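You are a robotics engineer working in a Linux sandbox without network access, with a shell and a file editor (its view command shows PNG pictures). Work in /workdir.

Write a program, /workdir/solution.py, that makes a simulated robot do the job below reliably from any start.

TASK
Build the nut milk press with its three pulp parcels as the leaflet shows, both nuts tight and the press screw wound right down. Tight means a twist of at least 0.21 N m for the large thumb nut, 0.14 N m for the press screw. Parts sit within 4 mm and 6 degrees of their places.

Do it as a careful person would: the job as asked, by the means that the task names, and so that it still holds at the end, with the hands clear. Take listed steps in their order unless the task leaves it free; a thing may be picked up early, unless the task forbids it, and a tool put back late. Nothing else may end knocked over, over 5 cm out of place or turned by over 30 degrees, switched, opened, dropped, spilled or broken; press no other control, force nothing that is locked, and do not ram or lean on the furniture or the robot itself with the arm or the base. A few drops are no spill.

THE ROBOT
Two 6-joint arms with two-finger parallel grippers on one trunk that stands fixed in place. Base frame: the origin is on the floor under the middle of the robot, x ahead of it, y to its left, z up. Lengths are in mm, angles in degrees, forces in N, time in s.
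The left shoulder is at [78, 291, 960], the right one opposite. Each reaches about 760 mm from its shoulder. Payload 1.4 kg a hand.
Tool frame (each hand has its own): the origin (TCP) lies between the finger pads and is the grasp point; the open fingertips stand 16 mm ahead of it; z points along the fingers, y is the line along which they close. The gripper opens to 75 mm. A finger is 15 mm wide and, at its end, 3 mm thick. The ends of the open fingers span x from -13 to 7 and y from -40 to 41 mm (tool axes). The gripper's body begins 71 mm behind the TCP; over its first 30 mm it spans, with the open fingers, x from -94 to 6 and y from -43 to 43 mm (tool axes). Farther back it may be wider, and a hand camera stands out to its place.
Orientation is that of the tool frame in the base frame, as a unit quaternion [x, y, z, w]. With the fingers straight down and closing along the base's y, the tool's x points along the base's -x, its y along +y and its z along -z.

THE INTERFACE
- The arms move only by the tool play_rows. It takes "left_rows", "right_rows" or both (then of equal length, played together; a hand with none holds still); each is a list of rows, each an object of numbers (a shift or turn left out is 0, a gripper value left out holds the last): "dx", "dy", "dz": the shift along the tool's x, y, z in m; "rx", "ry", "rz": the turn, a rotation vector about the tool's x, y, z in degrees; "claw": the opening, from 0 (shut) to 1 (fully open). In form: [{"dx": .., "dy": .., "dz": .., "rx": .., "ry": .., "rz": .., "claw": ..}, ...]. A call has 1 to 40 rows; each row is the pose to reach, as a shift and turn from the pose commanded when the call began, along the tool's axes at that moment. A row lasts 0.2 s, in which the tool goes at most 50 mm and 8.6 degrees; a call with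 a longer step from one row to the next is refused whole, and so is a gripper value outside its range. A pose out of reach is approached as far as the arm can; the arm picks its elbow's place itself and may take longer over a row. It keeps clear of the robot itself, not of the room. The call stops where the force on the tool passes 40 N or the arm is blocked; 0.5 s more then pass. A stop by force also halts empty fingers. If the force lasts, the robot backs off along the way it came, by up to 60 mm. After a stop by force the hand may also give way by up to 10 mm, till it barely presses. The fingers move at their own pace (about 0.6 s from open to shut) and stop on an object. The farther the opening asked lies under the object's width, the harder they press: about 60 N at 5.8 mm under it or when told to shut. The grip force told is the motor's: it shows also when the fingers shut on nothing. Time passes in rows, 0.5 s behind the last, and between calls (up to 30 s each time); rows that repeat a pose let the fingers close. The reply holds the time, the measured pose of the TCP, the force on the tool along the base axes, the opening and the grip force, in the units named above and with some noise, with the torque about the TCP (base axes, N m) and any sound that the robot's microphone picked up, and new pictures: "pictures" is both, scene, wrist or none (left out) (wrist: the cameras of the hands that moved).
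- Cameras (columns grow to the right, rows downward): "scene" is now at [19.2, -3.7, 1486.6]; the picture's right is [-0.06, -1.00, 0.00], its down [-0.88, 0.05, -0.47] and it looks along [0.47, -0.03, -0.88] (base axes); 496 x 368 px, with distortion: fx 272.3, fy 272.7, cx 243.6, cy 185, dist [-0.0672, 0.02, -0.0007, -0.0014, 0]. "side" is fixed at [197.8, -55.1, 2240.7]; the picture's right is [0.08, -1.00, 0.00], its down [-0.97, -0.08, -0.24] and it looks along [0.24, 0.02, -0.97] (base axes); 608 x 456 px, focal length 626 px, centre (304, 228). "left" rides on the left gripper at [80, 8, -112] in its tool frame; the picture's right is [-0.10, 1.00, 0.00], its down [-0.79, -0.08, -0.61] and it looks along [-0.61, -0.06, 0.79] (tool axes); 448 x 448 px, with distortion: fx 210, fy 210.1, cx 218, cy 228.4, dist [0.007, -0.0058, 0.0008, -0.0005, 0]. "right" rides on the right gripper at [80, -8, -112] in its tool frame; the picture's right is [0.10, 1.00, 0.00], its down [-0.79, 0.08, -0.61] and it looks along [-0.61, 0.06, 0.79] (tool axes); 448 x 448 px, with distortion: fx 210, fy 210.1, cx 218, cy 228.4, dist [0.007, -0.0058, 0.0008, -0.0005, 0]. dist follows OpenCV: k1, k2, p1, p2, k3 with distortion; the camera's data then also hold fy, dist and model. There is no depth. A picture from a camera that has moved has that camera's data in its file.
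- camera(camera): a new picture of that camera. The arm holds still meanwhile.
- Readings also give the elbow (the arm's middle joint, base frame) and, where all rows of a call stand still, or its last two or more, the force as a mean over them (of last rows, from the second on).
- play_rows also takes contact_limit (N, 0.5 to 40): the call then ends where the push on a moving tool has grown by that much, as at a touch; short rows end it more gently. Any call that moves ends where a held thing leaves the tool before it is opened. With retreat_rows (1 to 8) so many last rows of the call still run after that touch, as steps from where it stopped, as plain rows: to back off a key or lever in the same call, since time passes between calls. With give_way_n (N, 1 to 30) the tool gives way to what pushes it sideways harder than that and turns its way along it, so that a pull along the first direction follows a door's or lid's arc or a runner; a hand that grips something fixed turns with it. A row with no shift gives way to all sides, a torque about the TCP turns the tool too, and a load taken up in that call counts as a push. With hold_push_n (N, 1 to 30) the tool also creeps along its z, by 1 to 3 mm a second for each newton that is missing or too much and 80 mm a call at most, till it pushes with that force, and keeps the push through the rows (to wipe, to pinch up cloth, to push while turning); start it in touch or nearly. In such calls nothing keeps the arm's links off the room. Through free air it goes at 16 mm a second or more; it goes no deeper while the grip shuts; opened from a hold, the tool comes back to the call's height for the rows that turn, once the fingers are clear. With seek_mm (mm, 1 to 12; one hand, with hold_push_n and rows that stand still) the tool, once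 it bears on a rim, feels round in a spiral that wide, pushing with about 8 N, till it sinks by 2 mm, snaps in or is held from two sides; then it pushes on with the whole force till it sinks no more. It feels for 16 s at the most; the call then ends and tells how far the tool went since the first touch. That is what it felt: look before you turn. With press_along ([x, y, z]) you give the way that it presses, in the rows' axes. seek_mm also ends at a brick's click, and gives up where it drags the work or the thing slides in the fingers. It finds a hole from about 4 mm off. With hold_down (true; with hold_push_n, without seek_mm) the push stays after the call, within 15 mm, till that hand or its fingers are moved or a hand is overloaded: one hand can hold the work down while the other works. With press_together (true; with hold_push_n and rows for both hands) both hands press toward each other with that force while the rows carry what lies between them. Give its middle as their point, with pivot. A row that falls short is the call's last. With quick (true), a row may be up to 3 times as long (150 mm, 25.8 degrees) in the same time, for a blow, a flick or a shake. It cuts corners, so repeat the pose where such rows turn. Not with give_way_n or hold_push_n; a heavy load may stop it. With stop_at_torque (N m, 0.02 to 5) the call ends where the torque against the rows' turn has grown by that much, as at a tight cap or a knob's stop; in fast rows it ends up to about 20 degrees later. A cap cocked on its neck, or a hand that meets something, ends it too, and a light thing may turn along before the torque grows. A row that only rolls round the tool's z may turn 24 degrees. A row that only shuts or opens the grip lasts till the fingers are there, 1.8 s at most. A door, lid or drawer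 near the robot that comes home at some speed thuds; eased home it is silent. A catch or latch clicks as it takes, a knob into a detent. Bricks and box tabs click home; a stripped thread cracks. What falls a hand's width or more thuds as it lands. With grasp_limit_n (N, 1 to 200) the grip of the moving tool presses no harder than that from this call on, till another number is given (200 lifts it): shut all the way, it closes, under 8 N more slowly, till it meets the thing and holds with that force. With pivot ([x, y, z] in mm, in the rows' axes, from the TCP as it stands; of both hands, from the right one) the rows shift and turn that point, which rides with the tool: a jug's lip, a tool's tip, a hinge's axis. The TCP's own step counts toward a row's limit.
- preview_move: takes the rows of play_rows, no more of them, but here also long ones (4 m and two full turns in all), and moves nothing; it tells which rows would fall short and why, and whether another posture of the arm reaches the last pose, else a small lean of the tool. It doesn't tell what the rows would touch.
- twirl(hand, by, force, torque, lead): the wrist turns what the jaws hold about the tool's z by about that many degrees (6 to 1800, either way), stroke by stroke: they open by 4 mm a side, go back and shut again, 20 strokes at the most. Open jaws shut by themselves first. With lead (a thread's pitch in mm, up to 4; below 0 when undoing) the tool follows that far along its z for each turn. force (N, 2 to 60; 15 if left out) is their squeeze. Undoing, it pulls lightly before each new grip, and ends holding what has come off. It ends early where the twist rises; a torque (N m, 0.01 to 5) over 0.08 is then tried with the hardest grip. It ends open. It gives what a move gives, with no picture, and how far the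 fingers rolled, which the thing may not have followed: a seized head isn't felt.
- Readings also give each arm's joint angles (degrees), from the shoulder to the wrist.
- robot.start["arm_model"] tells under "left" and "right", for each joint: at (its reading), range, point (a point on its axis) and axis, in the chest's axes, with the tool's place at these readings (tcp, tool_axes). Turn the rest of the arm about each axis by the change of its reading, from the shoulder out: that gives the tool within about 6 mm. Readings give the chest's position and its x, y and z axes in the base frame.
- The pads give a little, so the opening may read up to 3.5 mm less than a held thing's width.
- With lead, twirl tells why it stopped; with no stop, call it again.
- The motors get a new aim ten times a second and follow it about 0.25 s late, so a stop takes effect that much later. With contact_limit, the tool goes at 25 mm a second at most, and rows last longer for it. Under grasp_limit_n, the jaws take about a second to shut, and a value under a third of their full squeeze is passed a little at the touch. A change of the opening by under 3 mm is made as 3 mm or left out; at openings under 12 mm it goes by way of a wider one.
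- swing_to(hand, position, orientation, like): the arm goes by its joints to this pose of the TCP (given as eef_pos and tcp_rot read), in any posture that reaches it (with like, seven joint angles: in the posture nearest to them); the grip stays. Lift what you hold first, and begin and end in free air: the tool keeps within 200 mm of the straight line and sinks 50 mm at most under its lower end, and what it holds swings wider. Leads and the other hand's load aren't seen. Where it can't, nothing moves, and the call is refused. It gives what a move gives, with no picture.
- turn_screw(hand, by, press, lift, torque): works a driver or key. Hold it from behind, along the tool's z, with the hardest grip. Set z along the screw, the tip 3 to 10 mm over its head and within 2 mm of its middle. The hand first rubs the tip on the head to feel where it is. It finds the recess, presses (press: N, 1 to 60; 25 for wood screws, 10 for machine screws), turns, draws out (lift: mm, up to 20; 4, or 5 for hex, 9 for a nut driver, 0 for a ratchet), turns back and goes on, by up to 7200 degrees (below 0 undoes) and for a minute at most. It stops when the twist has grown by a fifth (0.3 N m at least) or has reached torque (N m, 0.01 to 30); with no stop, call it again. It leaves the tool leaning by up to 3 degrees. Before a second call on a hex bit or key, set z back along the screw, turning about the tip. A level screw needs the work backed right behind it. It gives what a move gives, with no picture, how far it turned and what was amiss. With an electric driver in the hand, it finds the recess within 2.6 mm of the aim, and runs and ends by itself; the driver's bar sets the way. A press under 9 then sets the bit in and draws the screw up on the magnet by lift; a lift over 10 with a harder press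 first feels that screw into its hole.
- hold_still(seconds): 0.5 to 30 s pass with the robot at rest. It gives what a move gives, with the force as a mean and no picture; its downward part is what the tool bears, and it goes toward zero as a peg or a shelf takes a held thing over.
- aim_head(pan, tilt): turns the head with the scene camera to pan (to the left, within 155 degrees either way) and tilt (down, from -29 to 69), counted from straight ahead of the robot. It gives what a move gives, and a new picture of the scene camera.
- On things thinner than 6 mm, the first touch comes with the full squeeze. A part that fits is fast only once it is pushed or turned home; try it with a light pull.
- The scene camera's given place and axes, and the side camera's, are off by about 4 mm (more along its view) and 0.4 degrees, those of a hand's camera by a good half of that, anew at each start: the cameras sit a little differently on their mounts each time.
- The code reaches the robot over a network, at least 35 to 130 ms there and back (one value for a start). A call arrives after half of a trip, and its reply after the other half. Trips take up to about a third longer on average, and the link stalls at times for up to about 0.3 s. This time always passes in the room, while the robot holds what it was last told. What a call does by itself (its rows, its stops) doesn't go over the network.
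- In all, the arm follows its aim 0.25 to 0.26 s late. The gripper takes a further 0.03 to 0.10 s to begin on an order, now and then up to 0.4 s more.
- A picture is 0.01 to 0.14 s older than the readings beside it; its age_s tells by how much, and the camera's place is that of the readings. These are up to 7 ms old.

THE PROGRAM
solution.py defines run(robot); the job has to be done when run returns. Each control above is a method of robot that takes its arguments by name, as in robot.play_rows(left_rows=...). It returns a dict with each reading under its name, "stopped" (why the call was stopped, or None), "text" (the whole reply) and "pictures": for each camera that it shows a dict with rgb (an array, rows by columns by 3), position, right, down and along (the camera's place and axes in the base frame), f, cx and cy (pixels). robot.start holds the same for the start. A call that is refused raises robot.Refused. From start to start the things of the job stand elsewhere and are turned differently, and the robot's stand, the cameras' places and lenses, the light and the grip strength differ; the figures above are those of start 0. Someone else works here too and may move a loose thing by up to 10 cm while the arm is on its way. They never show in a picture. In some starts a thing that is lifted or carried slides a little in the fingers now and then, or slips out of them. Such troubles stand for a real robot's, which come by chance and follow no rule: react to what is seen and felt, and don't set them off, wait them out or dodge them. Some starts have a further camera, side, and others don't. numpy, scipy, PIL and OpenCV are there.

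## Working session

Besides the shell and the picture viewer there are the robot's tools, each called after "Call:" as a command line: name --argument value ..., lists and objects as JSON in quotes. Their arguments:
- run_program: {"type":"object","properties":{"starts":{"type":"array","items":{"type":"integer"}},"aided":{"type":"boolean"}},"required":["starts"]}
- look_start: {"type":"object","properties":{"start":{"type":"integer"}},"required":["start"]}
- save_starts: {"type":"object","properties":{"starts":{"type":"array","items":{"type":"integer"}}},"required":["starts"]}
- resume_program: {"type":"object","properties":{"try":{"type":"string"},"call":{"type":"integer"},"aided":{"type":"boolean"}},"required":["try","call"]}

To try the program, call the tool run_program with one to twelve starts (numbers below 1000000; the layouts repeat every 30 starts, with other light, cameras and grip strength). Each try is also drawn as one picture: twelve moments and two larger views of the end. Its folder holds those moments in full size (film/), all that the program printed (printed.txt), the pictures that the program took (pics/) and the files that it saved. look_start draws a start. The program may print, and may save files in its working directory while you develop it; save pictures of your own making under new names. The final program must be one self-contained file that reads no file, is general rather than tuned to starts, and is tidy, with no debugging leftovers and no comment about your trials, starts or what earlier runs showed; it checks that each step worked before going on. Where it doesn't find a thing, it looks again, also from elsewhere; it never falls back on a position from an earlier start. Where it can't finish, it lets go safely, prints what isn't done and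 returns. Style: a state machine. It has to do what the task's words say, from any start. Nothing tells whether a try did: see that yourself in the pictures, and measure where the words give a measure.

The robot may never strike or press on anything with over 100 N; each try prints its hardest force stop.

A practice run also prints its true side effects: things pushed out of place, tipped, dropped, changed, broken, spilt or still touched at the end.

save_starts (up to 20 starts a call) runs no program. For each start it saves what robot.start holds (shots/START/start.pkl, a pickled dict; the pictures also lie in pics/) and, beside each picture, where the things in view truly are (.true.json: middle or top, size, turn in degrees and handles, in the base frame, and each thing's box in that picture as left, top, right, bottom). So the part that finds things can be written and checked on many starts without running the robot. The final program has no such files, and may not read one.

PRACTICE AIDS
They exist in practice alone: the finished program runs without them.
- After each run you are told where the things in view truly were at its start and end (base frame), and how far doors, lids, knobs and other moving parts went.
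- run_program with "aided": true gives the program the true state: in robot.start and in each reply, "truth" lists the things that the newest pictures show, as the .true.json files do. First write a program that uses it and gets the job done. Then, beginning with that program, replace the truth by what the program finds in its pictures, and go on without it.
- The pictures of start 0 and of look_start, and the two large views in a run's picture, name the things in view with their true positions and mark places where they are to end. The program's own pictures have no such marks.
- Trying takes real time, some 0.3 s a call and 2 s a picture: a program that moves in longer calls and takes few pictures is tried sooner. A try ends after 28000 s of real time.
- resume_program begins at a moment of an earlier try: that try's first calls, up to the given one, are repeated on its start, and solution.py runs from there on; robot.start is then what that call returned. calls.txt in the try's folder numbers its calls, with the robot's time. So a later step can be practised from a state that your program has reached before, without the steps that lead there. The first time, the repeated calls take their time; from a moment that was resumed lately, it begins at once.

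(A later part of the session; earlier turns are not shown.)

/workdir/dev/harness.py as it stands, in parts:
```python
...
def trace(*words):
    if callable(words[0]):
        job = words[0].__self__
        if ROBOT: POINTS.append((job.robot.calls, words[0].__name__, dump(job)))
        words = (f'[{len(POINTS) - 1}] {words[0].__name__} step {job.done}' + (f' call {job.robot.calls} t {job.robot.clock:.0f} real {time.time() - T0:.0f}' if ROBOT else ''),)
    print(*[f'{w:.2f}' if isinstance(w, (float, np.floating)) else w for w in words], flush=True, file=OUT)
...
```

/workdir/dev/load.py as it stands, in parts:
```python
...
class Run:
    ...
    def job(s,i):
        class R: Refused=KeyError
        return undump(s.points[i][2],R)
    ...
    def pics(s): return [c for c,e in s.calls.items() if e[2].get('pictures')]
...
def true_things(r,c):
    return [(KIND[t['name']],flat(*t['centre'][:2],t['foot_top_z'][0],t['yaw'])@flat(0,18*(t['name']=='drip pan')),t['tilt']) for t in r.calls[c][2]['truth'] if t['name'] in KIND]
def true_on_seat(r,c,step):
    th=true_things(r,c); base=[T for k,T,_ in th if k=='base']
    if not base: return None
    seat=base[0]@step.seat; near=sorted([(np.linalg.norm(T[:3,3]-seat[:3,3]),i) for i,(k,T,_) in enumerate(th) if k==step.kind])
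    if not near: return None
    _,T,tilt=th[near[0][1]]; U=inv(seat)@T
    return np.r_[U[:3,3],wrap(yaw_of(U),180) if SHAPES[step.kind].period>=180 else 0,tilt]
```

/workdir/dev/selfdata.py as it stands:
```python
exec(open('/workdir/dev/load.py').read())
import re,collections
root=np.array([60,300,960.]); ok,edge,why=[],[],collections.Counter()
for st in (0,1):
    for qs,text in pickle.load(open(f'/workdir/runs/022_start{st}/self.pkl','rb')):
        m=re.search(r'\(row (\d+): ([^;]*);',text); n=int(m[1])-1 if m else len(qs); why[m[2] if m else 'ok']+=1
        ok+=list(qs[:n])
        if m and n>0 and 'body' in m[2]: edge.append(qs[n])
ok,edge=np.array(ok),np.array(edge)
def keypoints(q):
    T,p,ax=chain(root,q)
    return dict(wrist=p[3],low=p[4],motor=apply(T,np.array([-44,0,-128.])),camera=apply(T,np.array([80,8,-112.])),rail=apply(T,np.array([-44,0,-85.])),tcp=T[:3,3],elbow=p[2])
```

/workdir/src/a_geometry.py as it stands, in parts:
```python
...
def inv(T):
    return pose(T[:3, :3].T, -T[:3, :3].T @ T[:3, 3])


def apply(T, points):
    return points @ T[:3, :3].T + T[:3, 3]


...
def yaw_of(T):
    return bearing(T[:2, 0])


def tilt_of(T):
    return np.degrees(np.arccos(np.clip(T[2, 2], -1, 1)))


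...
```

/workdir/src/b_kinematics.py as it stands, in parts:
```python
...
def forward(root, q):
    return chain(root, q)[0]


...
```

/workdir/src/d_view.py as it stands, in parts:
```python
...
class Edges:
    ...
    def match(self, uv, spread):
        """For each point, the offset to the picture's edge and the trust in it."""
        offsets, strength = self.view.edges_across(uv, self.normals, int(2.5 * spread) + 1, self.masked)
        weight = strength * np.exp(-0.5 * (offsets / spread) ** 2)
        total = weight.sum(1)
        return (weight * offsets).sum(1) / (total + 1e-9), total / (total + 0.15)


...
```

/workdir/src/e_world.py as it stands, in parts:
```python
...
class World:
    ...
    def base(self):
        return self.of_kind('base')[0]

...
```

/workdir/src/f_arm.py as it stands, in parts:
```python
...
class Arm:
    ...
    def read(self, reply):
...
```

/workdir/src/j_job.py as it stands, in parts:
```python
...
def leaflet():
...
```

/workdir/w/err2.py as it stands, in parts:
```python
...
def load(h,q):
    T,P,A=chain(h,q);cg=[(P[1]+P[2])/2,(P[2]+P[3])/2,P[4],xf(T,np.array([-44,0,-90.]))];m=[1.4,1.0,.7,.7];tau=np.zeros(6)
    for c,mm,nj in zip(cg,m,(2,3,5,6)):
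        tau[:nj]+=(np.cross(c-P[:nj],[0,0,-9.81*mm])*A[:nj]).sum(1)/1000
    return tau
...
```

View /workdir/w/a.png

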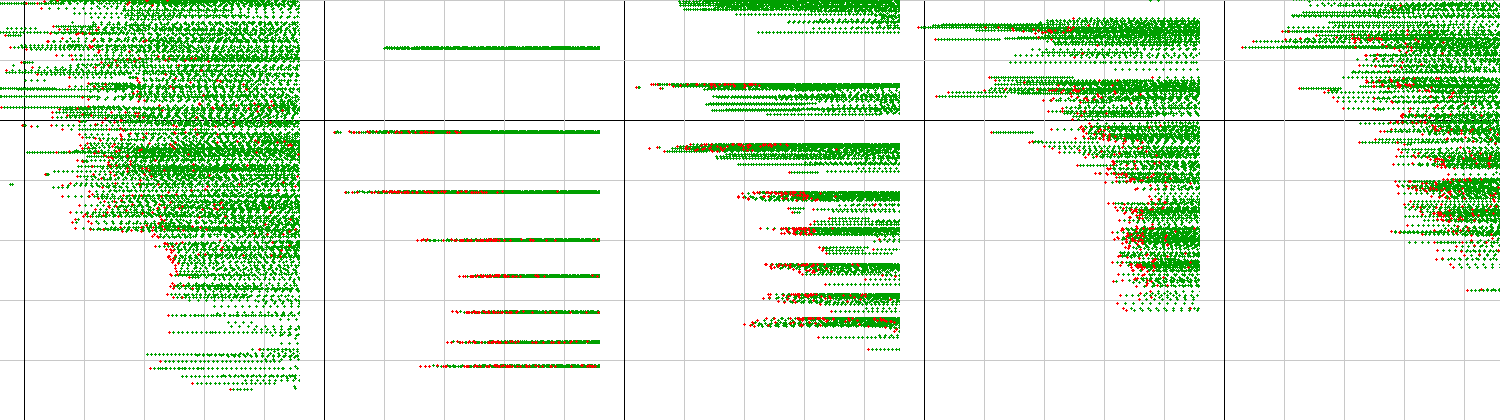

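```bash
cd /workdir && cat > dev/x.py <<'E'
exec(open('/workdir/dev/selfdata.py').read())
ok=ok[ok[:,2]<158]; edge=edge[edge[:,2]<158]
L=np.array([[80,8,-112.],[0,30,0],[0,-30,0],[-10,0,-40],[-44,0,-85],[-44,0,-128]])
def d(q):
    p=apply(forward(root,q),L)-root
    return np.r_[np.linalg.norm(np.maximum(p-(90,122,-125),0),axis=1),np.hypot(np.hypot(p[:,0],p[:,1]),np.maximum(p[:,2]-40,0))]
A=np.array([d(q) for q in ok]);E=np.array([d(q) for q in edge])
print(A.min(0),np.percentile(A,1,axis=0))
for lim in ([38,30,30,40,70,70,75,75,75,90,125,120],[38,30,30,45,80,70,75,75,75,90,135,120],[38,30,30,45,90,70,75,75,75,100,145,120],[38,35,35,55,80,70,75,75,75,100,135,120]):
    bad=(E>=lim).all(1); print(lim,'missed',bad.sum(),len(E),'lost',(A<lim).any(1).mean())
for q,e in zip(edge[bad],E[bad]): print(q.round(),e.round())
E
python dev/x.py | head -40
```

```text
[ 12.58   0.     0.    21.71  68.12  61.97  54.13  60.15  63.95  91.39 122.98 114.61] [ 45.83  39.89  40.56  67.29  97.6  108.93  90.69 113.63 114.51 133.16 156.98 162.09]
[38, 30, 30, 40, 70, 70, 75, 75, 75, 90, 125, 120] missed 227 533 lost 0.01205283964902131
[38, 30, 30, 45, 80, 70, 75, 75, 75, 90, 135, 120] missed 195 533 lost 0.013306334972519526
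[38, 30, 30, 45, 90, 70, 75, 75, 75, 100, 145, 120] missed 155 533 lost 0.017709639057628644
[38, 35, 35, 55, 80, 70, 75, 75, 75, 100, 135, 120] missed 153 533 lost 0.018191752643589496
[-32. -23. 151.  51.   0.  78.] [163.  86.  35.  82. 116. 157. 180. 178. 119. 147. 149. 148.]
[-52.  19. 127.  35.   0.  -2.] [ 80.  85.  39.  69. 104. 130. 167. 247. 249. 257. 291. 292.]
[ 10. -26. 153.  28.   0.   1.] [ 93. 101. 110. 116. 161. 183.  77. 199. 198. 188. 200. 182.]
[-37. -16. 154.  27.   1.  16.] [ 85.  85.  38.  68. 111. 142.  87. 190. 170. 177. 196. 185.]
[ 97. -10. 136.  71.   4. -53.] [184.  73.  59. 102. 146. 189. 130.  90. 141. 131. 163. 176.]
[-70.  34. 113. -22.   0.   0.] [ 48. 116.  59.  83. 108. 121. 385. 523. 523. 495. 478. 443.]
[-54.  32. 122.  30.   0.  -9.] [ 39.  79.  36.  66.  92. 103. 188. 257. 268. 273. 310. 313.]
[-24. -25. 143.  67.   1. -61.] [179.  67.  65. 105. 154. 196. 129.  88. 146. 123. 139. 145.]
[-33.   4. 157.   7.  -3. -69.] [ 45.  44.  79.  64.  88. 102. 191. 188. 246. 210. 209. 200.]
[ 16.  -5. 156.  24.   1.  77.] [ 93.  97.  45.  73.  99. 124. 204. 218. 158. 184. 184. 180.]
[ 22.   3. 155.  16.   0.  10.] [ 44.  48.  61.  61.  95. 112.  77. 168. 156. 165. 194. 190.]
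[-45.   6. 129.  55.  -1.  32.] [158.  86.  38.  88. 127. 166. 158. 204. 168. 199. 235. 243.]
[ 63.  -1. 156.  11.   3.  91.] [150. 138.  87.  98.  83. 104. 250. 271. 214. 230. 215. 203.]
[-44.  33. 118.  60.  -4.  62.] [161.  91.  40.  80.  93. 125. 246. 218. 170. 218. 255. 277.]
[-75. -30. 146.  37.   0.   3.] [129.  66.  64. 105. 161. 199.  84. 208. 204. 195. 205. 188.]
[ 81. -23. 131.  82.   3. -57.] [232. 120. 110. 154. 197. 239. 137.  78. 133. 116. 144. 166.]
[-54.  17. 140.   8.   2.  58.] [139. 143.  88. 105.  88. 102. 250. 317. 264. 284. 288. 277.]
[ 46.  -1. 154.   9.   4.  56.] [ 92. 111.  56.  74.  94. 113. 191. 260. 208. 225. 227. 214.]
[-65.  18. 123.   9.   0.   1.] [ 59.  98.  43.  74. 113. 140. 258. 385. 384. 372. 379. 357.]
[ 39.   6. 156.   5.   3.  80.] [113. 114.  55.  76.  82.  96. 234. 265. 207. 226. 218. 209.]
[-67.  25. 133. -36.  -0.  -0.] [ 43. 117.  61.  82. 104. 115. 322. 460. 460. 431. 411. 374.]
[ 66.   7. 128.  59.   2. -70.] [164.  38.  75.  87. 138. 177. 216. 168. 225. 208. 229. 240.]
[-73.  24. 135. -43.   5.  50.] [117. 125.  74.  89.  95. 109. 358. 482. 460. 438. 408. 370.]
[-41. -24. 141.  48.  -1. -14.] [153.  79.  70. 112. 168. 205.  75. 171. 189. 177. 197. 189.]
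[ 18.  -9. 143.  57.   3. -68.] [150.  37.  81.  86. 128. 168. 161. 111. 169. 149. 169. 177.]
[ 24. -20. 157.  34.  -3. -60.] [107.  41.  99.  74. 102. 135. 139. 133. 190. 158. 164. 157.]
[-16.   1. 135.  64.   4. -91.] [138.  41.  77.  90. 139. 179. 219. 129. 184. 169. 184. 199.]
[ 58. -25. 155.  34.  -4. -85.] [166.  48.  94.  79. 108. 147. 196. 176. 232. 191. 178. 166.]
[-40. -14. 152.  26.   1.  12.] [ 82.  85.  39.  69. 112. 143.  91. 199. 184. 188. 207. 195.]
[  6.   2. 158.  19.  -0. -59.] [ 55.  40.  94.  70.  87. 107. 144. 130. 188. 161. 174. 173.]
[-44.   3. 147.  22.   1.  30.] [ 83. 105.  47.  74.  94. 121. 144. 228. 193. 211. 232. 226.]
[-52.  20. 125.  36.   0.  -7.] [ 80.  80.  38.  67. 104. 131. 171. 245. 254. 259. 294. 296.]
[ 57. -22. 151.  29.   0.   1.] [ 99.  66.  58.  79. 133. 165.  84. 202. 201. 194. 208. 192.]
[ 13.  -3. 140.  56.  -2.  40.] [144.  50.  36.  80. 135. 174. 130. 157. 113. 149. 183. 192.]
[ 47. -39. 154.  27.   1.   2.] [104.  95. 100. 114. 166. 194.  85. 219. 217. 199. 198. 173.]
```

```bash
cd /workdir && cat > dev/x.py <<'E'
exec(open('/workdir/dev/selfdata.py').read())
ok=ok[ok[:,2]<158]; edge=edge[edge[:,2]<158]
L=np.array([[80,8,-112.],[0,45,0],[0,-45,0],[-20,45,-50],[-20,-45,-50],[-80,40,-85],[-80,-40,-85]])
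def d(q):
    p=apply(forward(root,q),L)-root
    return np.r_[np.linalg.norm(np.maximum(p-(90,122,-125),0),axis=1),np.hypot(np.hypot(p[:,0],p[:,1]),np.maximum(p[:,2]-40,0))]
A=np.array([d(q) for q in ok]);E=np.array([d(q) for q in edge])
print(A.min(0),np.percentile(A,.2,axis=0))
for lim in ([40,32,32,45,45,60,60,85,85,85,100,100,120,120],[42,40,40,55,55,70,70,90,90,90,100,100,120,120],[42,45,45,60,60,85,85,90,90,90,110,110,130,130]):
    bad=(E>=lim).all(1); print(lim,'missed',bad.sum(),len(E),'lost',(A<lim).any(1).mean())
for q,e in zip(edge[bad],E[bad]): print(q.round(),e.round())
E
python dev/x.py | head -30
```

```text
[ 12.58   0.     0.    28.85  31.05  43.6   28.76  54.13  58.31  52.55  73.05  72.29 103.2  104.64] [ 35.16  21.39  22.46  46.36  44.38  78.77  51.88  72.98  79.19  80.31  99.47  96.17 140.75 131.32]
[40, 32, 32, 45, 45, 60, 60, 85, 85, 85, 100, 100, 120, 120] missed 62 533 lost 0.03683347796740912
[42, 40, 40, 55, 55, 70, 70, 90, 90, 90, 100, 100, 120, 120] missed 21 533 lost 0.05737151672934143
[42, 45, 45, 60, 60, 85, 85, 90, 90, 90, 110, 110, 130, 130] missed 7 533 lost 0.07479188763539356
[-63.   5. 144. -19.   0.   0.] [ 43. 125.  49. 132.  78. 179. 146. 242. 381. 381. 356. 356. 366. 366.]
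[-72.  17. 130. -34.   0.  -0.] [ 44. 121.  67. 137. 103. 191. 173. 348. 485. 485. 447. 447. 439. 439.]
[ 45.  46. 155. -81.   8.  52.] [130. 243. 207. 203. 172. 194. 177. 268. 394. 358. 355. 321. 341. 318.]
[-35.  51. 155. -83.  -9. -93.] [ 50. 150. 193. 133. 177. 154. 193. 293. 350. 398. 306. 355. 283. 328.]
[-72.   6. 131.  74.   1.  -5.] [203.  67.  63. 100.  95.  99.  94.  93. 102. 109. 143. 149. 210. 214.]
[ 70.  47. 157. -82.  -9. -69.] [117. 190. 234. 156. 196. 164. 189. 263. 340. 385. 301. 345. 294. 328.]
[-53.  48. 144. -83.  -4. -29.] [ 50. 177. 120. 163. 106. 177. 135. 315. 437. 451. 396. 408. 384. 389.]
```

```bash
cd /workdir && cat dev/tr.sh && cat > dev/x.py <<'E'
exec(open('/workdir/dev/load.py').read())
import re
for st in range(102,114):
    r=Run(f'021_start{st}')
    txt=open(r.dir+'/trace.txt').read().split('\n')
    on=False
    for l in txt:
        m=re.match(r'\[(\d+)\] (\w+) step (\d+) call (\d+)',l)
        if m:
            on=m[2] in('fit','check') and m[3]=='0'
            if m[2]=='fit' and on:
                J=r.job(int(m[1])); print(st,l[:34],'base',J.world.base.T[:2,3].round(),round(yaw_of(J.world.base.T)),'tilt',J.left.grasp.tilt)
            if m[2]=='check' and on: print('      TRUE',true_on_seat(r,max(c for c in r.pics() if c<=int(m[4])),leaflet()[0]))
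        elif on and any(k in l for k in('seen','lies')): print(l)
E
python dev/x.py
```

```text
# tr.sh RUN FROM TO : the trace between two points
awk -v a="[$2]" -v b="[$3]" '$1==a{p=1} $1==b{p=0} p' /workdir/runs/$1*/trace.txt | grep -v -E "${4:-^zzz}" | cut -c1-${5:-170}
102 [34] fit step 0 call 360 t 632 rea base [345. 418.] -79 tilt 0
   seen 0.69 [-13.9  -0.2  -3.6  -0.7   3.8   0.5] proud -1.78
   seen 0.67 [-12.7   0.3  -3.9  -0.7   3.2   0.5] proud -2.31
      TRUE [  2.95 -12.12   4.     0.     3.  ]
   lies 0.72 0.57 [ 2.4 -5.8 -1.4] 6.03
102 [41] fit step 0 call 412 t 701 rea base [349. 421.] -79 tilt 0
   seen 0.77 [-5.3  0.7 -5.  -0.4  1.8  0. ] proud -4.16
      TRUE [ 1.53 -3.7   1.    0.    5.  ]
   lies 0.77 0.67 [ 0.4 -0.8  0.6] 0.65
103 [12] fit step 0 call 227 t 357 rea base [375. 359.] -93 tilt 0
   seen 0.63 [-4.4 -2.2 -9.8 -2.9  5.5  1.8] proud -6.78
      TRUE [ 0.4  -1.33  0.    0.    1.  ]
   lies 0.70 0.61 [-0.3 -0.7  0.6] 0.67
104 [11] fit step 0 call 194 t 322 rea base [428. 393.] 102 tilt 0
   seen 0.24 [ 0.  -0.3  1.1 -0.7  1.9 -0.1] proud 2.10
   seen 0.30 [-0.7 -1.8 -1.1 -0.2 -0.2  1. ] proud -1.00
   seen 0.26 [-3.5 -0.7 -0.9  0.5  0.7  0.5] proud -0.44
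   seen 0.29 [-3.8 -0.   2.3  0.8  1.5 -0.1] proud 3.07
   seen 0.24 [ 1.   0.3  3.1  0.4 -0.4 -0.6] proud 3.32
   seen 0.68 [  30.6    9.6 -142.2    2.2   -0.3    1.6] proud -141.15
      TRUE [ 8.04 13.06 18.    0.   51.  ]
   lies 0.24 0.17 [  9.6 -42.3  -2.2] 5.94
Trouble: the cup is not seen on the press
105 [16] fit step 0 call 281 t 513 rea base [400. 331.] -85 tilt 0
   seen 0.67 [-6.   0.1 -4.  -0.4  2.3  0.3] proud -2.92
      TRUE [-0.54 -3.32  1.    0.    4.  ]
   lies 0.75 0.67 [-0.1 -0.3  0.3] 0.86
106 [11] fit step 0 call 189 t 314 rea base [341. 374.] -73 tilt 0
   seen 0.72 [-6.1  0.1 -5.   0.5  1.8 -0.2] proud -4.15
      TRUE [-0.91 -2.75 -1.    0.    5.  ]
   lies 0.77 0.71 [-0.1 -0.9  0.8] 0.14
107 [9] fit step 0 call 152 t 281 real base [433. 127.] 66 tilt 0
   seen 0.72 [-6.7 -0.3 -0.8 -0.3  1.4  0.1] proud -0.07
   seen 0.69 [-6.8 -0.3 -2.6 -0.4  1.5  0.1] proud -1.83
   seen 0.70 [-6.9  0.1 -2.  -0.3  1.4  0.1] proud -1.34
   seen 0.72 [-7.1  0.5 -3.   0.1  2.1  0. ] proud -1.96
   seen 0.67 [-6.4  0.7 -3.5 -0.   1.1  0.2] proud -3.01
      TRUE [0.55 4.03 1.   0.   5.  ]
   lies 0.81 0.76 [0.1 1.  0.4] 0.90
108 [10] fit step 0 call 195 t 323 rea base [368. 433.] -62 tilt 0
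   seen 0.66 [-10.2   2.1  -2.8   2.5   6.4   0. ] proud 0.48
   seen 0.64 [-5.8 -0.4 -7.  -0.5  4.  -2.9] proud -5.12
      TRUE [ 0.2  -1.73 -1.    0.    3.  ]
   lies 0.74 0.64 [ 0.2 -0.7  0.7] 0.92
109 [20] fit step 0 call 281 t 466 rea base [351. 359.] -82 tilt 0
   seen 0.68 [-12.1  -0.7  -4.6  -0.2   1.8   0.2] proud -3.73
      TRUE [  0.91 -12.87   5.     0.     1.  ]
   lies 0.76 0.65 [ -0.1 -12.1   4.7] 10.29
109 [28] fit step 0 call 332 t 552 rea base [356. 362.] -78 tilt 0
   seen 0.76 [-6.1 -0.  -5.6  0.1  1.8 -0.1] proud -4.71
      TRUE [-0.38 -2.53 -1.    0.    5.  ]
   lies 0.77 0.68 [ 0.1 -1.2  0.5] 0.51
111 [12] fit step 0 call 216 t 353 rea base [424. 360.] 106 tilt 0
   seen 0.73 [-7.5  0.1 -0.9 -0.6  1.9  0.2] proud 0.07
   seen 0.73 [-8.7  1.1 -1.4 -0.4  1.8  0.1] proud -0.51
   seen 0.71 [-7.7  0.1 -2.9 -0.6  0.9  0.4] proud -2.41
      TRUE [-0.06  3.56 -2.    0.    7.  ]
   lies 0.83 0.78 [0.1 1.4 0.5] 0.31
112 [14] fit step 0 call 254 t 446 rea base [358. 343.] -82 tilt 8
   seen 0.73 [-5.5  0.1 -5.8  0.1  1.5  0.1] proud -5.09
      TRUE [-0.98 -2.69 -1.    0.    5.  ]
   lies 0.76 0.63 [-0.1 -0.1  0.6] 1.16
113 [10] fit step 0 call 163 t 287 rea base [400. 317.] -98 tilt 0
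   seen 0.63 [-2.8 -0.7 -6.5 -1.6 -2.2  0.1] proud -5.26
      TRUE [ 2.25 -4.53  4.    0.    2.  ]
   lies 0.74 0.61 [ 2.8 -5.1  3.7] 7.29
113 [17] fit step 0 call 203 t 348 rea base [406. 318.] -98 tilt 0
   seen 0.71 [-4.9  0.4 -3.5 -0.   1.1  0.4] proud -3.01
      TRUE [ 1.98 -2.55  0.    0.    6.  ]
   lies 0.75 0.63 [-0.  -1.5  1.2] 2.26
```

```bash
cd /workdir && cat src/c_shapes.py | sed -n 95,213p
```

```text
        hidden = np.zeros(len(points), bool)
        for box in self.boxes:
            a, b = (box[:, 0] + skin - eye) / rays, (box[:, 1] - skin - eye) / rays
            hidden |= np.maximum(np.minimum(a, b).max(1), 0) < np.minimum(np.maximum(a, b).min(1), 1)
        for x, y, inner, outer, low, high in self.tubes:
            a, b = (low + skin - eye[2]) / rays[:, 2], (high - skin - eye[2]) / rays[:, 2]
            first, last = np.maximum(np.minimum(a, b), 0), np.minimum(np.maximum(a, b), 1)
            off, run = eye[:2] - (x, y), rays[:, :2]
            nearest = np.clip(-(run @ off) / (run ** 2).sum(1), first, last)
            r = [np.linalg.norm(off + t[:, None] * run, axis=1) for t in (nearest, first, last)]
            hidden |= (first < last) & (r[0] < outer - skin) & (np.maximum(r[1], r[2]) > inner + skin * (inner > 0))
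        return hidden

    def pieces(self, T):
        """The corners of its boxes and tubes, when it stands at T."""
        rim = np.array([(np.cos(a), np.sin(a), 0) for a in np.arange(16) * np.pi / 8])
        tubes = [np.vstack([rim * outer + (x, y, z) for z in (low, high)]) for x, y, _, outer, low, high in self.tubes]
        return [apply(T, corners) for corners in [box_corners(box) for box in self.boxes] + tubes]

    def footprint(self, T):
        return cv2.convexHull(np.float32(np.vstack(self.pieces(T))[:, :2]))[:, 0]

    @cached_property
    def outline(self):
        """Points round its footprint, as complex numbers."""
        corners = self.footprint(np.eye(4)) @ (1, 1j)
        return np.concatenate([np.linspace(a, b, int(abs(b - a) / 20) + 1, endpoint=False) for a, b in zip(corners, np.roll(corners, 1))])

    @cached_property
    def corners(self):
        return np.vstack(self.pieces(np.eye(4)))

    @cached_property
    def surface(self):
        """Points spread over its edges."""
        return np.vstack([self.points[::2], self.curves[:, 0] + self.curves[:, 2] + self.curves[:, 3]])

    @cached_property
    def size(self):
        return np.ptp(self.corners, axis=0)


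POST_X, POST_Y, RING_Y = 97.0, 28.0, -61.8
SHOULDER_Z, STUD_Z = 178.0, 212.0


def make_shapes():
    base = Shape(360).box(0, 240, 195, 0, 13.6).box(POST_Y, 158, 112, 13.6, 67.5)
    base.tube(0, RING_Y, 28.2, 31.2, 13.6, 19.4, foot=False).circle(0, RING_Y, 13.6, 28.2, wall=6)
    base.tubes += [(i * x, POST_Y + j * y, 0, 2.5, 67.5, 74) for x, y in ((74, 30), (50, 52)) for i in (-1, 1) for j in (-1, 1)]
    rack, short = Shape().box(0, 226, 56, 0, 8), Shape().box(0, 128, 56, 0, 10)
    board = Shape().box(0, 226, 56, 0, 11.5).tube(0, 0, 20.5, 23.3, 11.5, 16, foot=False)
    bar = Shape().box(0, 232, 34, 0, 14).circle(0, 0, 14, 10.6).circle(0, 0, 14, 6.4)
    for x in (-POST_X, POST_X):
        base.tube(x, POST_Y, 0, 7.3, 13.6, SHOULDER_Z, foot=False).tube(x, POST_Y, 0, 3.7, SHOULDER_Z, STUD_Z - 0.5, foot=False)
        rack.circle(x, 0, 8, 8.4)
        board.circle(x, 0, 11.5, 8.4)
        bar.circle(x, 0, 14, 4.6)
    for y in (-17.1, -5.7, 5.7, 17.1):
        rack.line((-78, y, 8), (78, y, 8), spacing=9)
        short.line((-64, y, 10), (64, y, 10), spacing=9)
    pan = Shape(360).solid(-70, 70, -48, 48, 0, 2).solid(-70, 70, 46, 48, 0, 17).solid(-10, 10, -84, -48, 0, 2)
    for side in (-1, 1):
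        for inset in (0, 2):
            x, y = side * (70 - inset), 48 - inset
            pan.path([(side * 10, -y), (x, -y), (x, y), (0, y)], 17)
            pan.line((side * (10 - inset), -48, 10.5), (side * (10 - inset), -84, 10.5))
        pan.path([(0, -84), (side * 10, -84), (side * 10, -48), (side * 70, -48), (side * 70, 48), (0, 48)], 0, 9)
        pan.solid(*sorted((side * 68, side * 70)), -48, 48, 0, 17).solid(*sorted((side * 10, side * 70)), -48, -46, 0, 17)
        pan.solid(*sorted((side * 8, side * 10)), -84, -48, 0, 10.5)
    screw = Shape(60, skin=2.7).tube(0, 0, 0, 4.8, 0, 40, top=False)
    screw.tubes.append((0, 0, 0, 24, 37.5, 55))
    for z in (53, 40):
        screw.loop([(22.7 + 1.3 * np.cos(6 * a)) * np.array([np.cos(a), np.sin(a)]) for a in np.arange(48) * np.pi / 24], z, 53 - z)
    return {
        'base': base, 'pan': pan, 'rack': rack, 'short rack': short, 'board': board, 'bar': bar, 'screw': screw,
        'parcel': Shape(skin=2).cushion(99.4, 51.4, 16, 4.2),
        'block': Shape(0).tube(0, 0, 0, 18, 0, 16),
        'cup': Shape(0).tube(0, 0, 25.3, 27.6, 0, 36, foot=False).circle(0, 0, 2, 22.9),
        'sieve': Shape(0).tube(0, 0, 25.4, 28.6, 12, 24).tube(0, 0, 22, 24.6, 0, 12, foot=False, top=False).circle(0, 0, 1.5, 16.3),
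        'collar': Shape(0).tube(0, 0, 4.2, 11, 0, 8, foot=False),
        'nut': Shape(0).tube(0, 0, 4.2, 14.5, 5.8, 15).tube(0, 0, 0, 7, 0, 5.8, foot=False, top=False),
        'holder': Shape(0).tube(0, 0, 6.5, 19, 0, 24),
    }


SHAPES = make_shapes()

# Cross-sections of a finger, from its tip back: z, least x, greatest x, thickness.
FINGER = np.array([[16, -5.8, 5.7, 2.8], [-3, -21.5, 5, 6.6], [-11, -26, 5.3, 8.2], [-25, -35.1, 6, 12.8],
                   [-41, -60, 7, 20], [-52, -94, 7, 27], [-68, -94, 7, 28]])
# Least and greatest x, y and z of the rails and of the motor behind them.
PALM = np.array([[[-94, 8], [-47, 47], [-102, -67]], [[-75, -14], [-31, 31], [-200, -102]]], float)


def finger_pieces(opening):
    """The corners of the convex pieces that make up both fingers."""
    return [np.array([(x, side * (opening / 2 + y), z) for z, x0, x1, thick in FINGER[i:i + 2] for x in (x0, x1) for y in (0, thick)])
            for side in (-1, 1) for i in range(len(FINGER) - 1)]


def finger_outline(opening):
    """The edges that the hand's own camera sees of the open fingers."""
    shape, seen = Shape(), FINGER - (2, 0, 0, 0)
    for side in (-1, 1):
        inner = [(x0, side * opening / 2, z) for z, x0, _, _ in seen[:4]]
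        outer = [(x1, side * (opening / 2 + thick), z) for z, _, x1, thick in seen[:5]]
        corners = inner[::-1] + [(seen[0, 2], side * opening / 2, seen[0, 0])] + outer
        for a, b in zip(corners, corners[1:]):
            shape.line(a, b)
    return shape


def box_corners(box):
    return np.array([(x, y, z) for x in box[0] for y in box[1] for z in box[2]])


def camera_mount(side):
    return pose(rot('z', 90 + 5.62 * side) @ rot('x', -37.67), (79.6, 8.0 * side, -112.0))
```

```bash
cd /workdir && cat > dev/x.py <<'E'
exec(open('/workdir/dev/load.py').read())
import re
step=leaflet()[0]
for st,a,b in ((102,360,394),(109,281,299),(113,163,184),(108,195,225),(104,194,235),(105,281,300)):
    r=Run(f'021_start{st}'); print(st)
    for c in r.pics():
        if a<=c<=b and c in r.looked:
            th=r.looked[c][6]; base=[t for t in th if t[0]=='base'][0]; cup=[t for t in th if t[0]=='cup'][0]
            U=inv(base[1]@step.seat)@cup[1]
            tr=[t for t in r.calls[c][2]['truth'] if t['name']=='catch cup']; bs=[T for k,T,_ in true_things(r,c) if k=='base']
            tc=apply(inv(bs[0]@step.seat),np.array(tr[0]['centre'],float)) if tr and bs else None
            print('  ',c,'est centre',apply(U,np.array([0,0,18.])).round(1),'tilt',round(tilt_of(U),1),'q',round(cup[2] or 0,2),'| true',tc if tc is None else tc.round(1),tr and tr[0]['tilt'], r.calls[c-1][2]['left_opening'])
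E
python dev/x.py
```

```text
102
   360 est centre [263.3  34.1  37.4] tilt 5.7 q 0.63 | true [260.6  24.4  41. ] 0 54.0
   363 est centre [-2.2 -3.4 44.1] tilt 7.1 q 0.71 | true [-1.2 -7.2 46. ] 2 54.0
   366 est centre [-3.   3.3 32.4] tilt 7.3 q 0.7 | true [-2. -1. 35.] 2 54.0
   373 est centre [-1.2  6.9 33. ] tilt 8.2 q 0.72 | true [-0.3  2.8 35. ] 3 54.0
   376 est centre [ 3.2 -9.6 21.5] tilt 3.9 q 0.69 | true [  3.7 -13.3  24. ] 4 54.0
   379 est centre [-1.4  1.2 30.5] tilt 7.0 q 0.67 | true [-0.4 -3.3 33. ] 2 54.0
   384 est centre [-0.9  4.6 30.5] tilt 7.9 q 0.7 | true [ 0.3  0.6 32. ] 3 54.0
   387 est centre [ 2.5 -8.8 21.4] tilt 4.4 q 0.67 | true [  2.9 -12.1  24. ] 3 54.0
   394 est centre [ 2.2 -5.9 18.6] tilt 1.2 q 0.63 | true [ 2.5 -9.  22. ] 11 72.2
109
   281 est centre [296.3  40.7  39.5] tilt 2.9 q 0.64 | true [293.9  26.7  40. ] 0 53.8
   284 est centre [ -1.2 -13.8  42.7] tilt 8.3 q 0.68 | true [ -0.6 -16.7  45. ] 4 53.8
   287 est centre [-0.2  4.5 30. ] tilt 8.4 q 0.7 | true [ 0.5  0.3 32. ] 3 53.8
   289 est centre [-0.3  4.9 30. ] tilt 8.8 q 0.72 | true [ 0.5  0.3 32. ] 3 53.8
   292 est centre [ 0.6 -8.8 20.7] tilt 5.2 q 0.68 | true [  0.9 -12.9  23. ] 1 53.8
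   299 est centre [ 0.2 -5.9 18.7] tilt 2.0 q 0.67 | true [ 1.4 -8.9 22. ] 10 72.0
113
   163 est centre [239.9  62.9  40.8] tilt 0.4 q 0.67 | true [242.8  58.6  39. ] 1 52.9
   166 est centre [ 1.9 -1.2 43. ] tilt 11.3 q 0.73 | true [ 3.1 -3.4 42. ] 6 52.5
   169 est centre [-1.4  2.5 30.9] tilt 7.4 q 0.66 | true [-0.3 -0.8 31. ] 3 52.5
   173 est centre [-0.5  5.3 30.4] tilt 8.1 q 0.68 | true [ 0.3  2.3 30. ] 3 52.5
   177 est centre [ 1.1 -0.4 19.7] tilt 9.5 q 0.63 | true [ 2.3 -4.5 23. ] 2 52.5
   184 est centre [ 0.7  1.3 17.7] tilt 1.2 q 0.68 | true [ 2.  -2.6 21. ] 7 71.8
108
   195 est centre [292.8 -94.5  41.4] tilt 1.3 q 0.67 | true [288.1 -97.1  40. ] 0 54.0
   198 est centre [-3.8 -1.8 48.6] tilt 6.0 q 0.59 | true [-3.8 -0.7 46. ] 6 54.0
   201 est centre [-1.4 -1.7 35.9] tilt 3.2 q 0.65 | true [-1.   4.6 30. ] 7 54.0
   211 est centre [-0.5  1.2 35.6] tilt 1.3 q 0.64 | true [ 0.4  7.2 30. ] 5 54.0
   222 est centre [-1.3 -5.6 22.7] tilt 2.6 q 0.66 | true [ 0.2 -1.7 20. ] 4 53.8
   225 est centre [ 0.5  1.1 33.3] tilt 7.6 q 0.65 | true [ 1.7  5.4 29. ] 10 53.8
104
   194 est centre [-318.   283.8   39.4] tilt 7.2 q 0.63 | true [-310.5  284.2   42. ] 0 53.0
   197 est centre [ 6.1 -6.8 47.2] tilt 8.0 q 0.19 | true [ 6.8  7.2 60. ] 31 52.2
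   200 est centre [  5.4 -12.3  36.3] tilt 8.9 q 0.2 | true [ 6.4  5.2 55. ] 41 52.0
   210 est centre [ -0.2 -16.7  21. ] tilt 8.8 q 0.29 | true [ 0.7  7.5 56. ] 41 52.2
   221 est centre [-0.1 -2.6 27.8] tilt 5.1 q 0.24 | true [ 1.3 19.6 66. ] 46 52.0
   224 est centre [-0.5 -4.1 27.3] tilt 7.4 q 0.26 | true [ 1.3 19.6 66. ] 44 52.0
   234 est centre [-1.1 -2.3 27.4] tilt 7.3 q 0.22 | true [ 1.3 19.6 66. ] 44 52.0
105
   281 est centre [306.1 124.7  33.7] tilt 1.9 q 0.68 | true [303.1 124.8  34. ] 1 52.9
   284 est centre [-0.1  1.5 44.3] tilt 6.7 q 0.67 | true [-0.3  0.7 44. ] 5 52.9
   287 est centre [-0.9  2.4 31.9] tilt 6.7 q 0.67 | true [-1.2  1.7 32. ] 6 52.9
   290 est centre [-0.5  5.4 32.2] tilt 7.3 q 0.67 | true [-1.   4.7 31. ] 7 52.9
   294 est centre [-0.2 -2.6 22. ] tilt 4.8 q 0.67 | true [-0.5 -3.3 21. ] 4 52.9
```

```bash
cd /workdir && cat src/e_world.py && sed -n 60,150p src/d_view.py
```

```text
# ------------------------------------------------------------------ what is known of the scene

LYING = np.array([1.0, 1.0, 0.02, 0.01, 0.01, 1.0])        # how a thing on the table may be off, per mm or degree


class Thing:
    """A part. T is its pose in the room, or in the tool's frame while an arm holds it."""

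    def __init__(self, kind, T, slots):
        self.kind, self.shape, self.T, self.slots = kind, SHAPES[kind], T, slots
        self.arm = None
        self.lost = False              # it is not where it was last seen
        self.fitted = False            # it has its place on the press
        self.quality = None            # how well its edges matched in the newest picture; None if not in view

    @property
    def place(self):
        return self.arm.pose @ self.T if self.arm else self.T


class World:
    """One Kalman filter over the poses of all things and the errors of the arms, fed with edges in pictures."""
    POINTS_PER_THING = 40

    def __init__(self):
        self.things, self.table = [], None
        self.near_edge, self.wall, self.leaflet = None, 720.0, []
        self.cov = np.zeros((0, 0))

    def allot(self, sigmas):
        n = len(self.cov)
        self.cov = np.pad(self.cov, (0, len(sigmas)))
        slots = slice(n, n + len(sigmas))
        self.forget(slots, sigmas)
        return slots

    def forget(self, slots, sigmas):
        self.cov[slots] = self.cov[:, slots] = 0
        self.cov[slots, slots] = np.diag(np.square(sigmas))

    def add(self, kind, T, doubt):
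        thing = Thing(kind, T, self.allot(np.ones(6)))
        self.things.append(thing)
        self.put(thing, T, LYING * doubt)
        return thing

    def put(self, thing, T, sigmas, arm=None):
        thing.T, thing.arm, thing.lost = T, arm, False
        self.forget(thing.slots, np.multiply(sigmas, [1, 1, 1, 1, 1, 1 if thing.shape.period else 1e-3]))

    def doubt(self, things, sigmas, frame=None):
        """Allows for a shift and turn that these things have made together, in this frame or in that of the first."""
        spread = np.zeros((len(self.cov), 6))
        for thing in things:
            link = inv(thing.T) @ (things[0].T if frame is None else frame)
            for k in range(6):
                spread[thing.slots, k] = untwist(link @ twist(np.eye(6)[k] * 0.01) @ inv(link)) * 100 * sigmas[k]
        self.cov += spread @ spread.T

    def of_kind(self, kind):
        return [thing for thing in self.things if thing.kind == kind]

    @property
    def known(self):
        return [thing for thing in self.things if not thing.lost]

    def missing(self, kind):
        return LOOKS[kind].count - sum(thing.kind == kind for thing in self.known)

    @property
    def base(self):
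        return self.of_kind('base')[0]

    @property
    def press(self):
        return [self.base] + [thing for thing in self.things if thing.fitted]

    def search(self, view, head=False):
        """Looks in a picture for the things that are lost or not yet found."""
        if not any(map(self.missing, LOOKS)):
            return
        chart = Chart(view, self.table)
        if not chart.usable:
            return
        if self.table is None:
            self.table, self.leaflet = chart.table()
            top = Chart.GRID[self.table.ravel()]
            self.near_edge, self.wall = top[:, 0].min(), top[:, 1].max() + 4
        for oblong in (True, False):
            blockers, found = [(thing.shape, thing.place) for thing in self.known], []
            taken = [piece for shape, T in blockers for piece in shape.pieces(T)]
            for kind, look in LOOKS.items():
                former = [thing.T for thing in self.of_kind(kind) if thing.lost and not thing.fitted]
                for score, T in chart.candidates(kind, self.table, taken, former) if self.missing(kind) and bool(look.width) == oblong else ():
                    yaws = {'base': (0, 90, 180, 270), 'pan': (0, 180), 'screw': (0, 15, 30, 45)}.get(kind, (0,)) if score > 0.35 else ()
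                    sigmas = LYING * [5, 5, 0.5, 1, 1, 3] * (1.8 if kind == 'base' else 1)
                    found += [(score * quality ** 2, kind, U) for quality, _, U in
                              (settle(view, SHAPES[kind], T @ flat(0, 0, 0, yaw), sigmas, blockers) for yaw in yaws)]
            for merit, kind, T in sorted(found, key=lambda each: -each[0]):
                if merit > (0.3 if kind == 'collar' else 0.25) and self.missing(kind) and self.vacant(kind, T):
                    self.found(kind, T, 9 if head else 5)

    def trim_table(self):
        """The floor may look like the table: keeps to where the things show that there is table."""
        self.near_edge = max(self.near_edge, min(thing.shape.footprint(thing.T)[:, 0].min() for thing in self.things) - 28)
        self.table &= (Chart.GRID[:, 0] >= self.near_edge).reshape(Chart.CELLS)

    def best_fit(self, view, thing, starts, sigmas):
        """Fits a thing afresh from each of these poses; gives the quality, closeness and pose of the closest fit."""
        blockers = [(other.shape, other.place) for other in self.known if other is not thing]
        return max((settle(view, thing.shape, T, sigmas, blockers) for T in starts), key=lambda fit: fit[1])

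    def found(self, kind, T, slack):
        """Enters a find. One that is within slack of where a lost thing was only confirms that."""
        lost = [thing for thing in self.of_kind(kind) if thing.lost]
        thing = min(lost, key=lambda thing: gap(thing.T, T)[0]) if lost else self.add(kind, T, 1)
        turn = wrap(yaw_of(T) - yaw_of(thing.T), thing.shape.period) if thing.shape.period else 0
        if not lost or gap(thing.T, T)[0] > slack or abs(turn) > slack * 0.7:
            self.move(thing, flat(*T[:2, 3], TABLE, yaw_of(thing.T) + turn), slack * 0.45)
        thing.lost = thing.fitted = False

    def move(self, thing, T, doubt):
        """Sets a thing anew on the table; the base takes the fitted parts along."""
        group, motion = self.press if thing.kind == 'base' else [thing], T @ inv(thing.T)
        for each in group:
            self.put(each, motion @ each.T, LYING * 0.4)
        self.doubt(group, LYING * [doubt, doubt, 1, 1, 1, doubt / 2 * bool(thing.shape.period)])

    def vacant(self, kind, T):
        outline = SHAPES[kind].footprint(T)
        return all(cv2.intersectConvexConvex(outline, thing.shape.footprint(thing.T))[0] < 0.15 * cv2.contourArea(outline)
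                   for thing in self.known if not (thing.arm or thing.fitted) and {kind, thing.kind} != {'screw', 'holder'})

    def correct(self, change, arm):
        for thing in self.things:
            thing.T = thing.T @ twist(change[thing.slots])
        for each in arm.both:
            each.errors += change[each.slots]

    def edges(self, view, arm, things):
        places = {thing: view.T @ inv(arm.mount) @ thing.T if thing.arm is arm else thing.place for thing in self.known}
        blockers = [(thing.shape, T) for thing, T in places.items()]
        found = {}
        for thing in things:
            edges = Edges(view, thing.shape, places[thing], blockers)
            if len(edges) >= np.clip(thing.shape.size[0] / 6 * min(1, edges.scale), 8, 30) and thing.shape.size[0] * edges.scale > 9:
                found[thing] = edges
        return found

    def observe(self, view, arm, q):
        """Fits all things in a picture that the arm's camera took at the joint angles q."""
        for thing in self.things:
            thing.quality = None
            if not thing.arm:
                self.cov[thing.slots, thing.slots] += np.diag(np.square(LYING * [0.1, 0.1, 1, 1, 1, 0.04]))
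        arm.age_errors(q)
        camera = np.zeros((6, len(self.cov)))
        camera[:, arm.slots] = arm.camera_derivatives(q)
        things = [thing for thing in self.known if thing.arm in (None, arm)]
        total = np.zeros(len(self.cov))

        def step(change):
            self.correct(change, arm)
            total[:] += change
            view.T = arm.true_pose(q) @ arm.mount

        def rows(thing, edges):
            uv, by_camera, by_thing = edges.linearise(inv(arm.mount if thing.arm else view.T) @ thing.T)
            moves = (by_camera * (not thing.arm)) @ camera
            moves[:, thing.slots] = by_thing
            return uv, moves

        step(total * 0)
        seen = self.edges(view, arm, things)
        standing = [(edges, thing.T) for thing, edges in seen.items() if not thing.arm]
        if standing:
            spread = camera @ self.cov @ camera.T
            turn = locate(view, standing, spread + np.diag([1, 1, 1, 0.02, 0.02, 0.02]))
            if turn @ np.linalg.solve(spread, turn) > 25:
                arm.doubt()
            step(self.cov @ camera.T @ np.linalg.solve(camera @ self.cov @ camera.T, turn))
        for spread in (2.2, None, 2, 1.4, 1.1, 0.9, 0.8, 0.8):
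            if spread in (2.2, None, 1.4):
                seen = self.edges(view, arm, things)
            if spread is None:
                for thing, edges in seen.items():
                    uv, moves = rows(thing, edges)
                    own, shift = self.cov[thing.slots, thing.slots], np.zeros(len(total))
                    if thing.arm or not thing.fitted:
                        shift[thing.slots] = best_shift(view, uv, edges.normals, moves[:, thing.slots], own * 0.6)
                        step(shift)
                continue
            info, pull = np.zeros_like(self.cov), np.zeros(len(total))
            for thing, edges in seen.items():
                uv, moves = rows(thing, edges)
                offsets, trust = edges.match(uv, spread)
                thing.quality = trust.mean()
                noise = (0.55 / edges.scale) ** 2 + (0.3 * edges.scale) ** 2 + (0.4 * spread) ** 2
                share = min(1, self.POINTS_PER_THING * np.sqrt(thing.shape.size[0] / 100) / len(edges))
                weights = trust * share * np.clip((thing.quality - 0.45) / 0.17, 0, 1) / noise
                used = np.r_[arm.slots, thing.slots]
                info[np.ix_(used, used)] += moves[:, used].T @ (moves[:, used] * weights[:, None])
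                pull += moves.T @ (weights * offsets)
            after = np.linalg.solve(np.eye(len(total)) + self.cov @ info, self.cov)
            step(after @ (pull + info @ total) - total)
        self.cov = (after + after.T) / 2
        faint = 0.36 * (profile[:, 2:-2].mean(2) + 10)
        return offsets, peak * here ** 2 / (here ** 2 + faint)


class Edges:
    """The edge points of one shape that a view should show."""

    def __init__(self, view, shape, T, blockers=(), masked=True):
        self.view, self.masked = view, masked
        local = inv(view.T) @ T
        points, tangents, walls = shape.edges(inv(local)[:3, 3])
        seen = apply(local, points)
        uv = view.project(seen)
        step = view.project(apply(local, points + 0.5 * tangents)) - uv
        length = np.linalg.norm(step, axis=1)
        scale = view.focal[0] / np.maximum(seen[:, 2], 1)
        self.scale = np.median(scale)
        keep = (seen[:, 2] > 25) & (length > 0.12 * scale) & (view.shows(uv) | (not masked))
        rise = view.project(seen + np.outer(walls, local[:3, 2])) - uv
        keep &= (walls == 0) | (np.abs(rise[:, 0] * step[:, 1] - rise[:, 1] * step[:, 0]) > 4.5 * length)
        keep &= np.arange(len(points)) % max(1, min(int(1.3 / self.scale), len(points) // 60)) == 0
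        index = np.nonzero(keep)[0]
        for other, U in blockers:
            if len(index):
                index = index[~other.hides(apply(inv(U), view.T[:3, 3]), apply(inv(U) @ T, points[index]))]
        self.index, self.points = index, points[index]
        self.normals = (step[index] / length[index, None])[:, ::-1] * (-1, 1)

    def __len__(self):
        return len(self.index)

    def linearise(self, local):
        """Pixels at this pose in the camera's frame, and how twists of the camera and of the shape move them."""
        seen = apply(local, self.points)
        n, z = self.normals * self.view.focal, seen[:, 2]
        pull = np.c_[n, -(n * seen[:, :2]).sum(1) / z] / z[:, None]
        own = pull @ local[:3, :3]
        return (self.view.project(seen), -np.c_[pull, np.radians(np.cross(seen, pull))],
                np.c_[own, np.radians(np.cross(self.points, own))])

    def match(self, uv, spread):
        """For each point, the offset to the picture's edge and the trust in it."""
        offsets, strength = self.view.edges_across(uv, self.normals, int(2.5 * spread) + 1, self.masked)
        weight = strength * np.exp(-0.5 * (offsets / spread) ** 2)
        total = weight.sum(1)
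        return (weight * offsets).sum(1) / (total + 1e-9), total / (total + 0.15)


def best_shift(view, uv, normals, moves, covariance):
    """Grid search over the three directions that are least known, for the twist that lays points on edges."""
    values, vectors = np.linalg.eigh(covariance)
    root = vectors * np.sqrt(np.maximum(values, 0))
    _, sizes, turn = np.linalg.svd(moves @ root, full_matrices=False)
    sizes = sizes[:3] / np.sqrt(len(uv))
    if sizes[0] < 0.7:
        return np.zeros(len(covariance))
    step = max(0.8, (np.prod(np.maximum(5 * sizes, 1)) / 6000) ** (1 / 3))
    grid = np.array(np.meshgrid(*[np.arange(-int(2.6 * s / step), int(2.6 * s / step) + 1) * step / max(s, 1e-6)
                                  for s in sizes])).reshape(3, -1).T
    twists = grid @ (root @ turn[:3].T).T
    some = slice(None, None, len(uv) // 400 + 1)
    shifts = twists @ moves[some].T
    reach = int(min(np.abs(shifts).max(), 70)) + 3
    _, strength = view.edges_across(uv[some], normals[some], reach)
    width = 2 * max(step, 1.0)
    nearness = cv2.dilate(strength.astype(np.float32), np.ones((1, 2 * int(width / 2) + 1)))
    nearness = cv2.GaussianBlur(nearness, (2 * int(2 * width) + 1, 1), width * 0.6)
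    columns = np.clip(np.round(2 * (shifts + reach)), 0, nearness.shape[1] - 1).astype(int)
    score = nearness[np.arange(len(nearness)), columns].mean(1)
    return twists[np.argmax(score - 0.006 * (grid ** 2).sum(1))]


def locate(view, standing, covariance):
    """The twist of the camera that lays the edges of standing things, given with their poses, on those in the picture."""
    def lines(turn):
        parts = [edges.linearise(inv(view.T @ twist(turn)) @ T) for edges, T in standing]
        return [part[0] for part in parts], np.vstack([part[1] for part in parts])

    found, normals = [], np.vstack([edges.normals for edges, _ in standing])
    for widening in (1, 4, 12, 30):
        uv, moves = lines(np.zeros(6))
        turn = best_shift(view, np.vstack(uv), normals, moves, covariance * widening)
        for spread in (4, 3, 2, 1.5, 1.2):
            uv, moves = lines(turn)
            offsets, trust = np.hstack([edges.match(each, spread) for (edges, _), each in zip(standing, uv)])
            weighted = moves.T * trust / spread ** 2
            turn = np.linalg.solve(np.linalg.inv(covariance * widening) + weighted @ moves, weighted @ (offsets + moves @ turn))
        found.append((trust.mean() - 0.002 * widening, turn))
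        if trust.mean() > 0.76:
            break
    return max(found, key=lambda each: each[0])[1]
```

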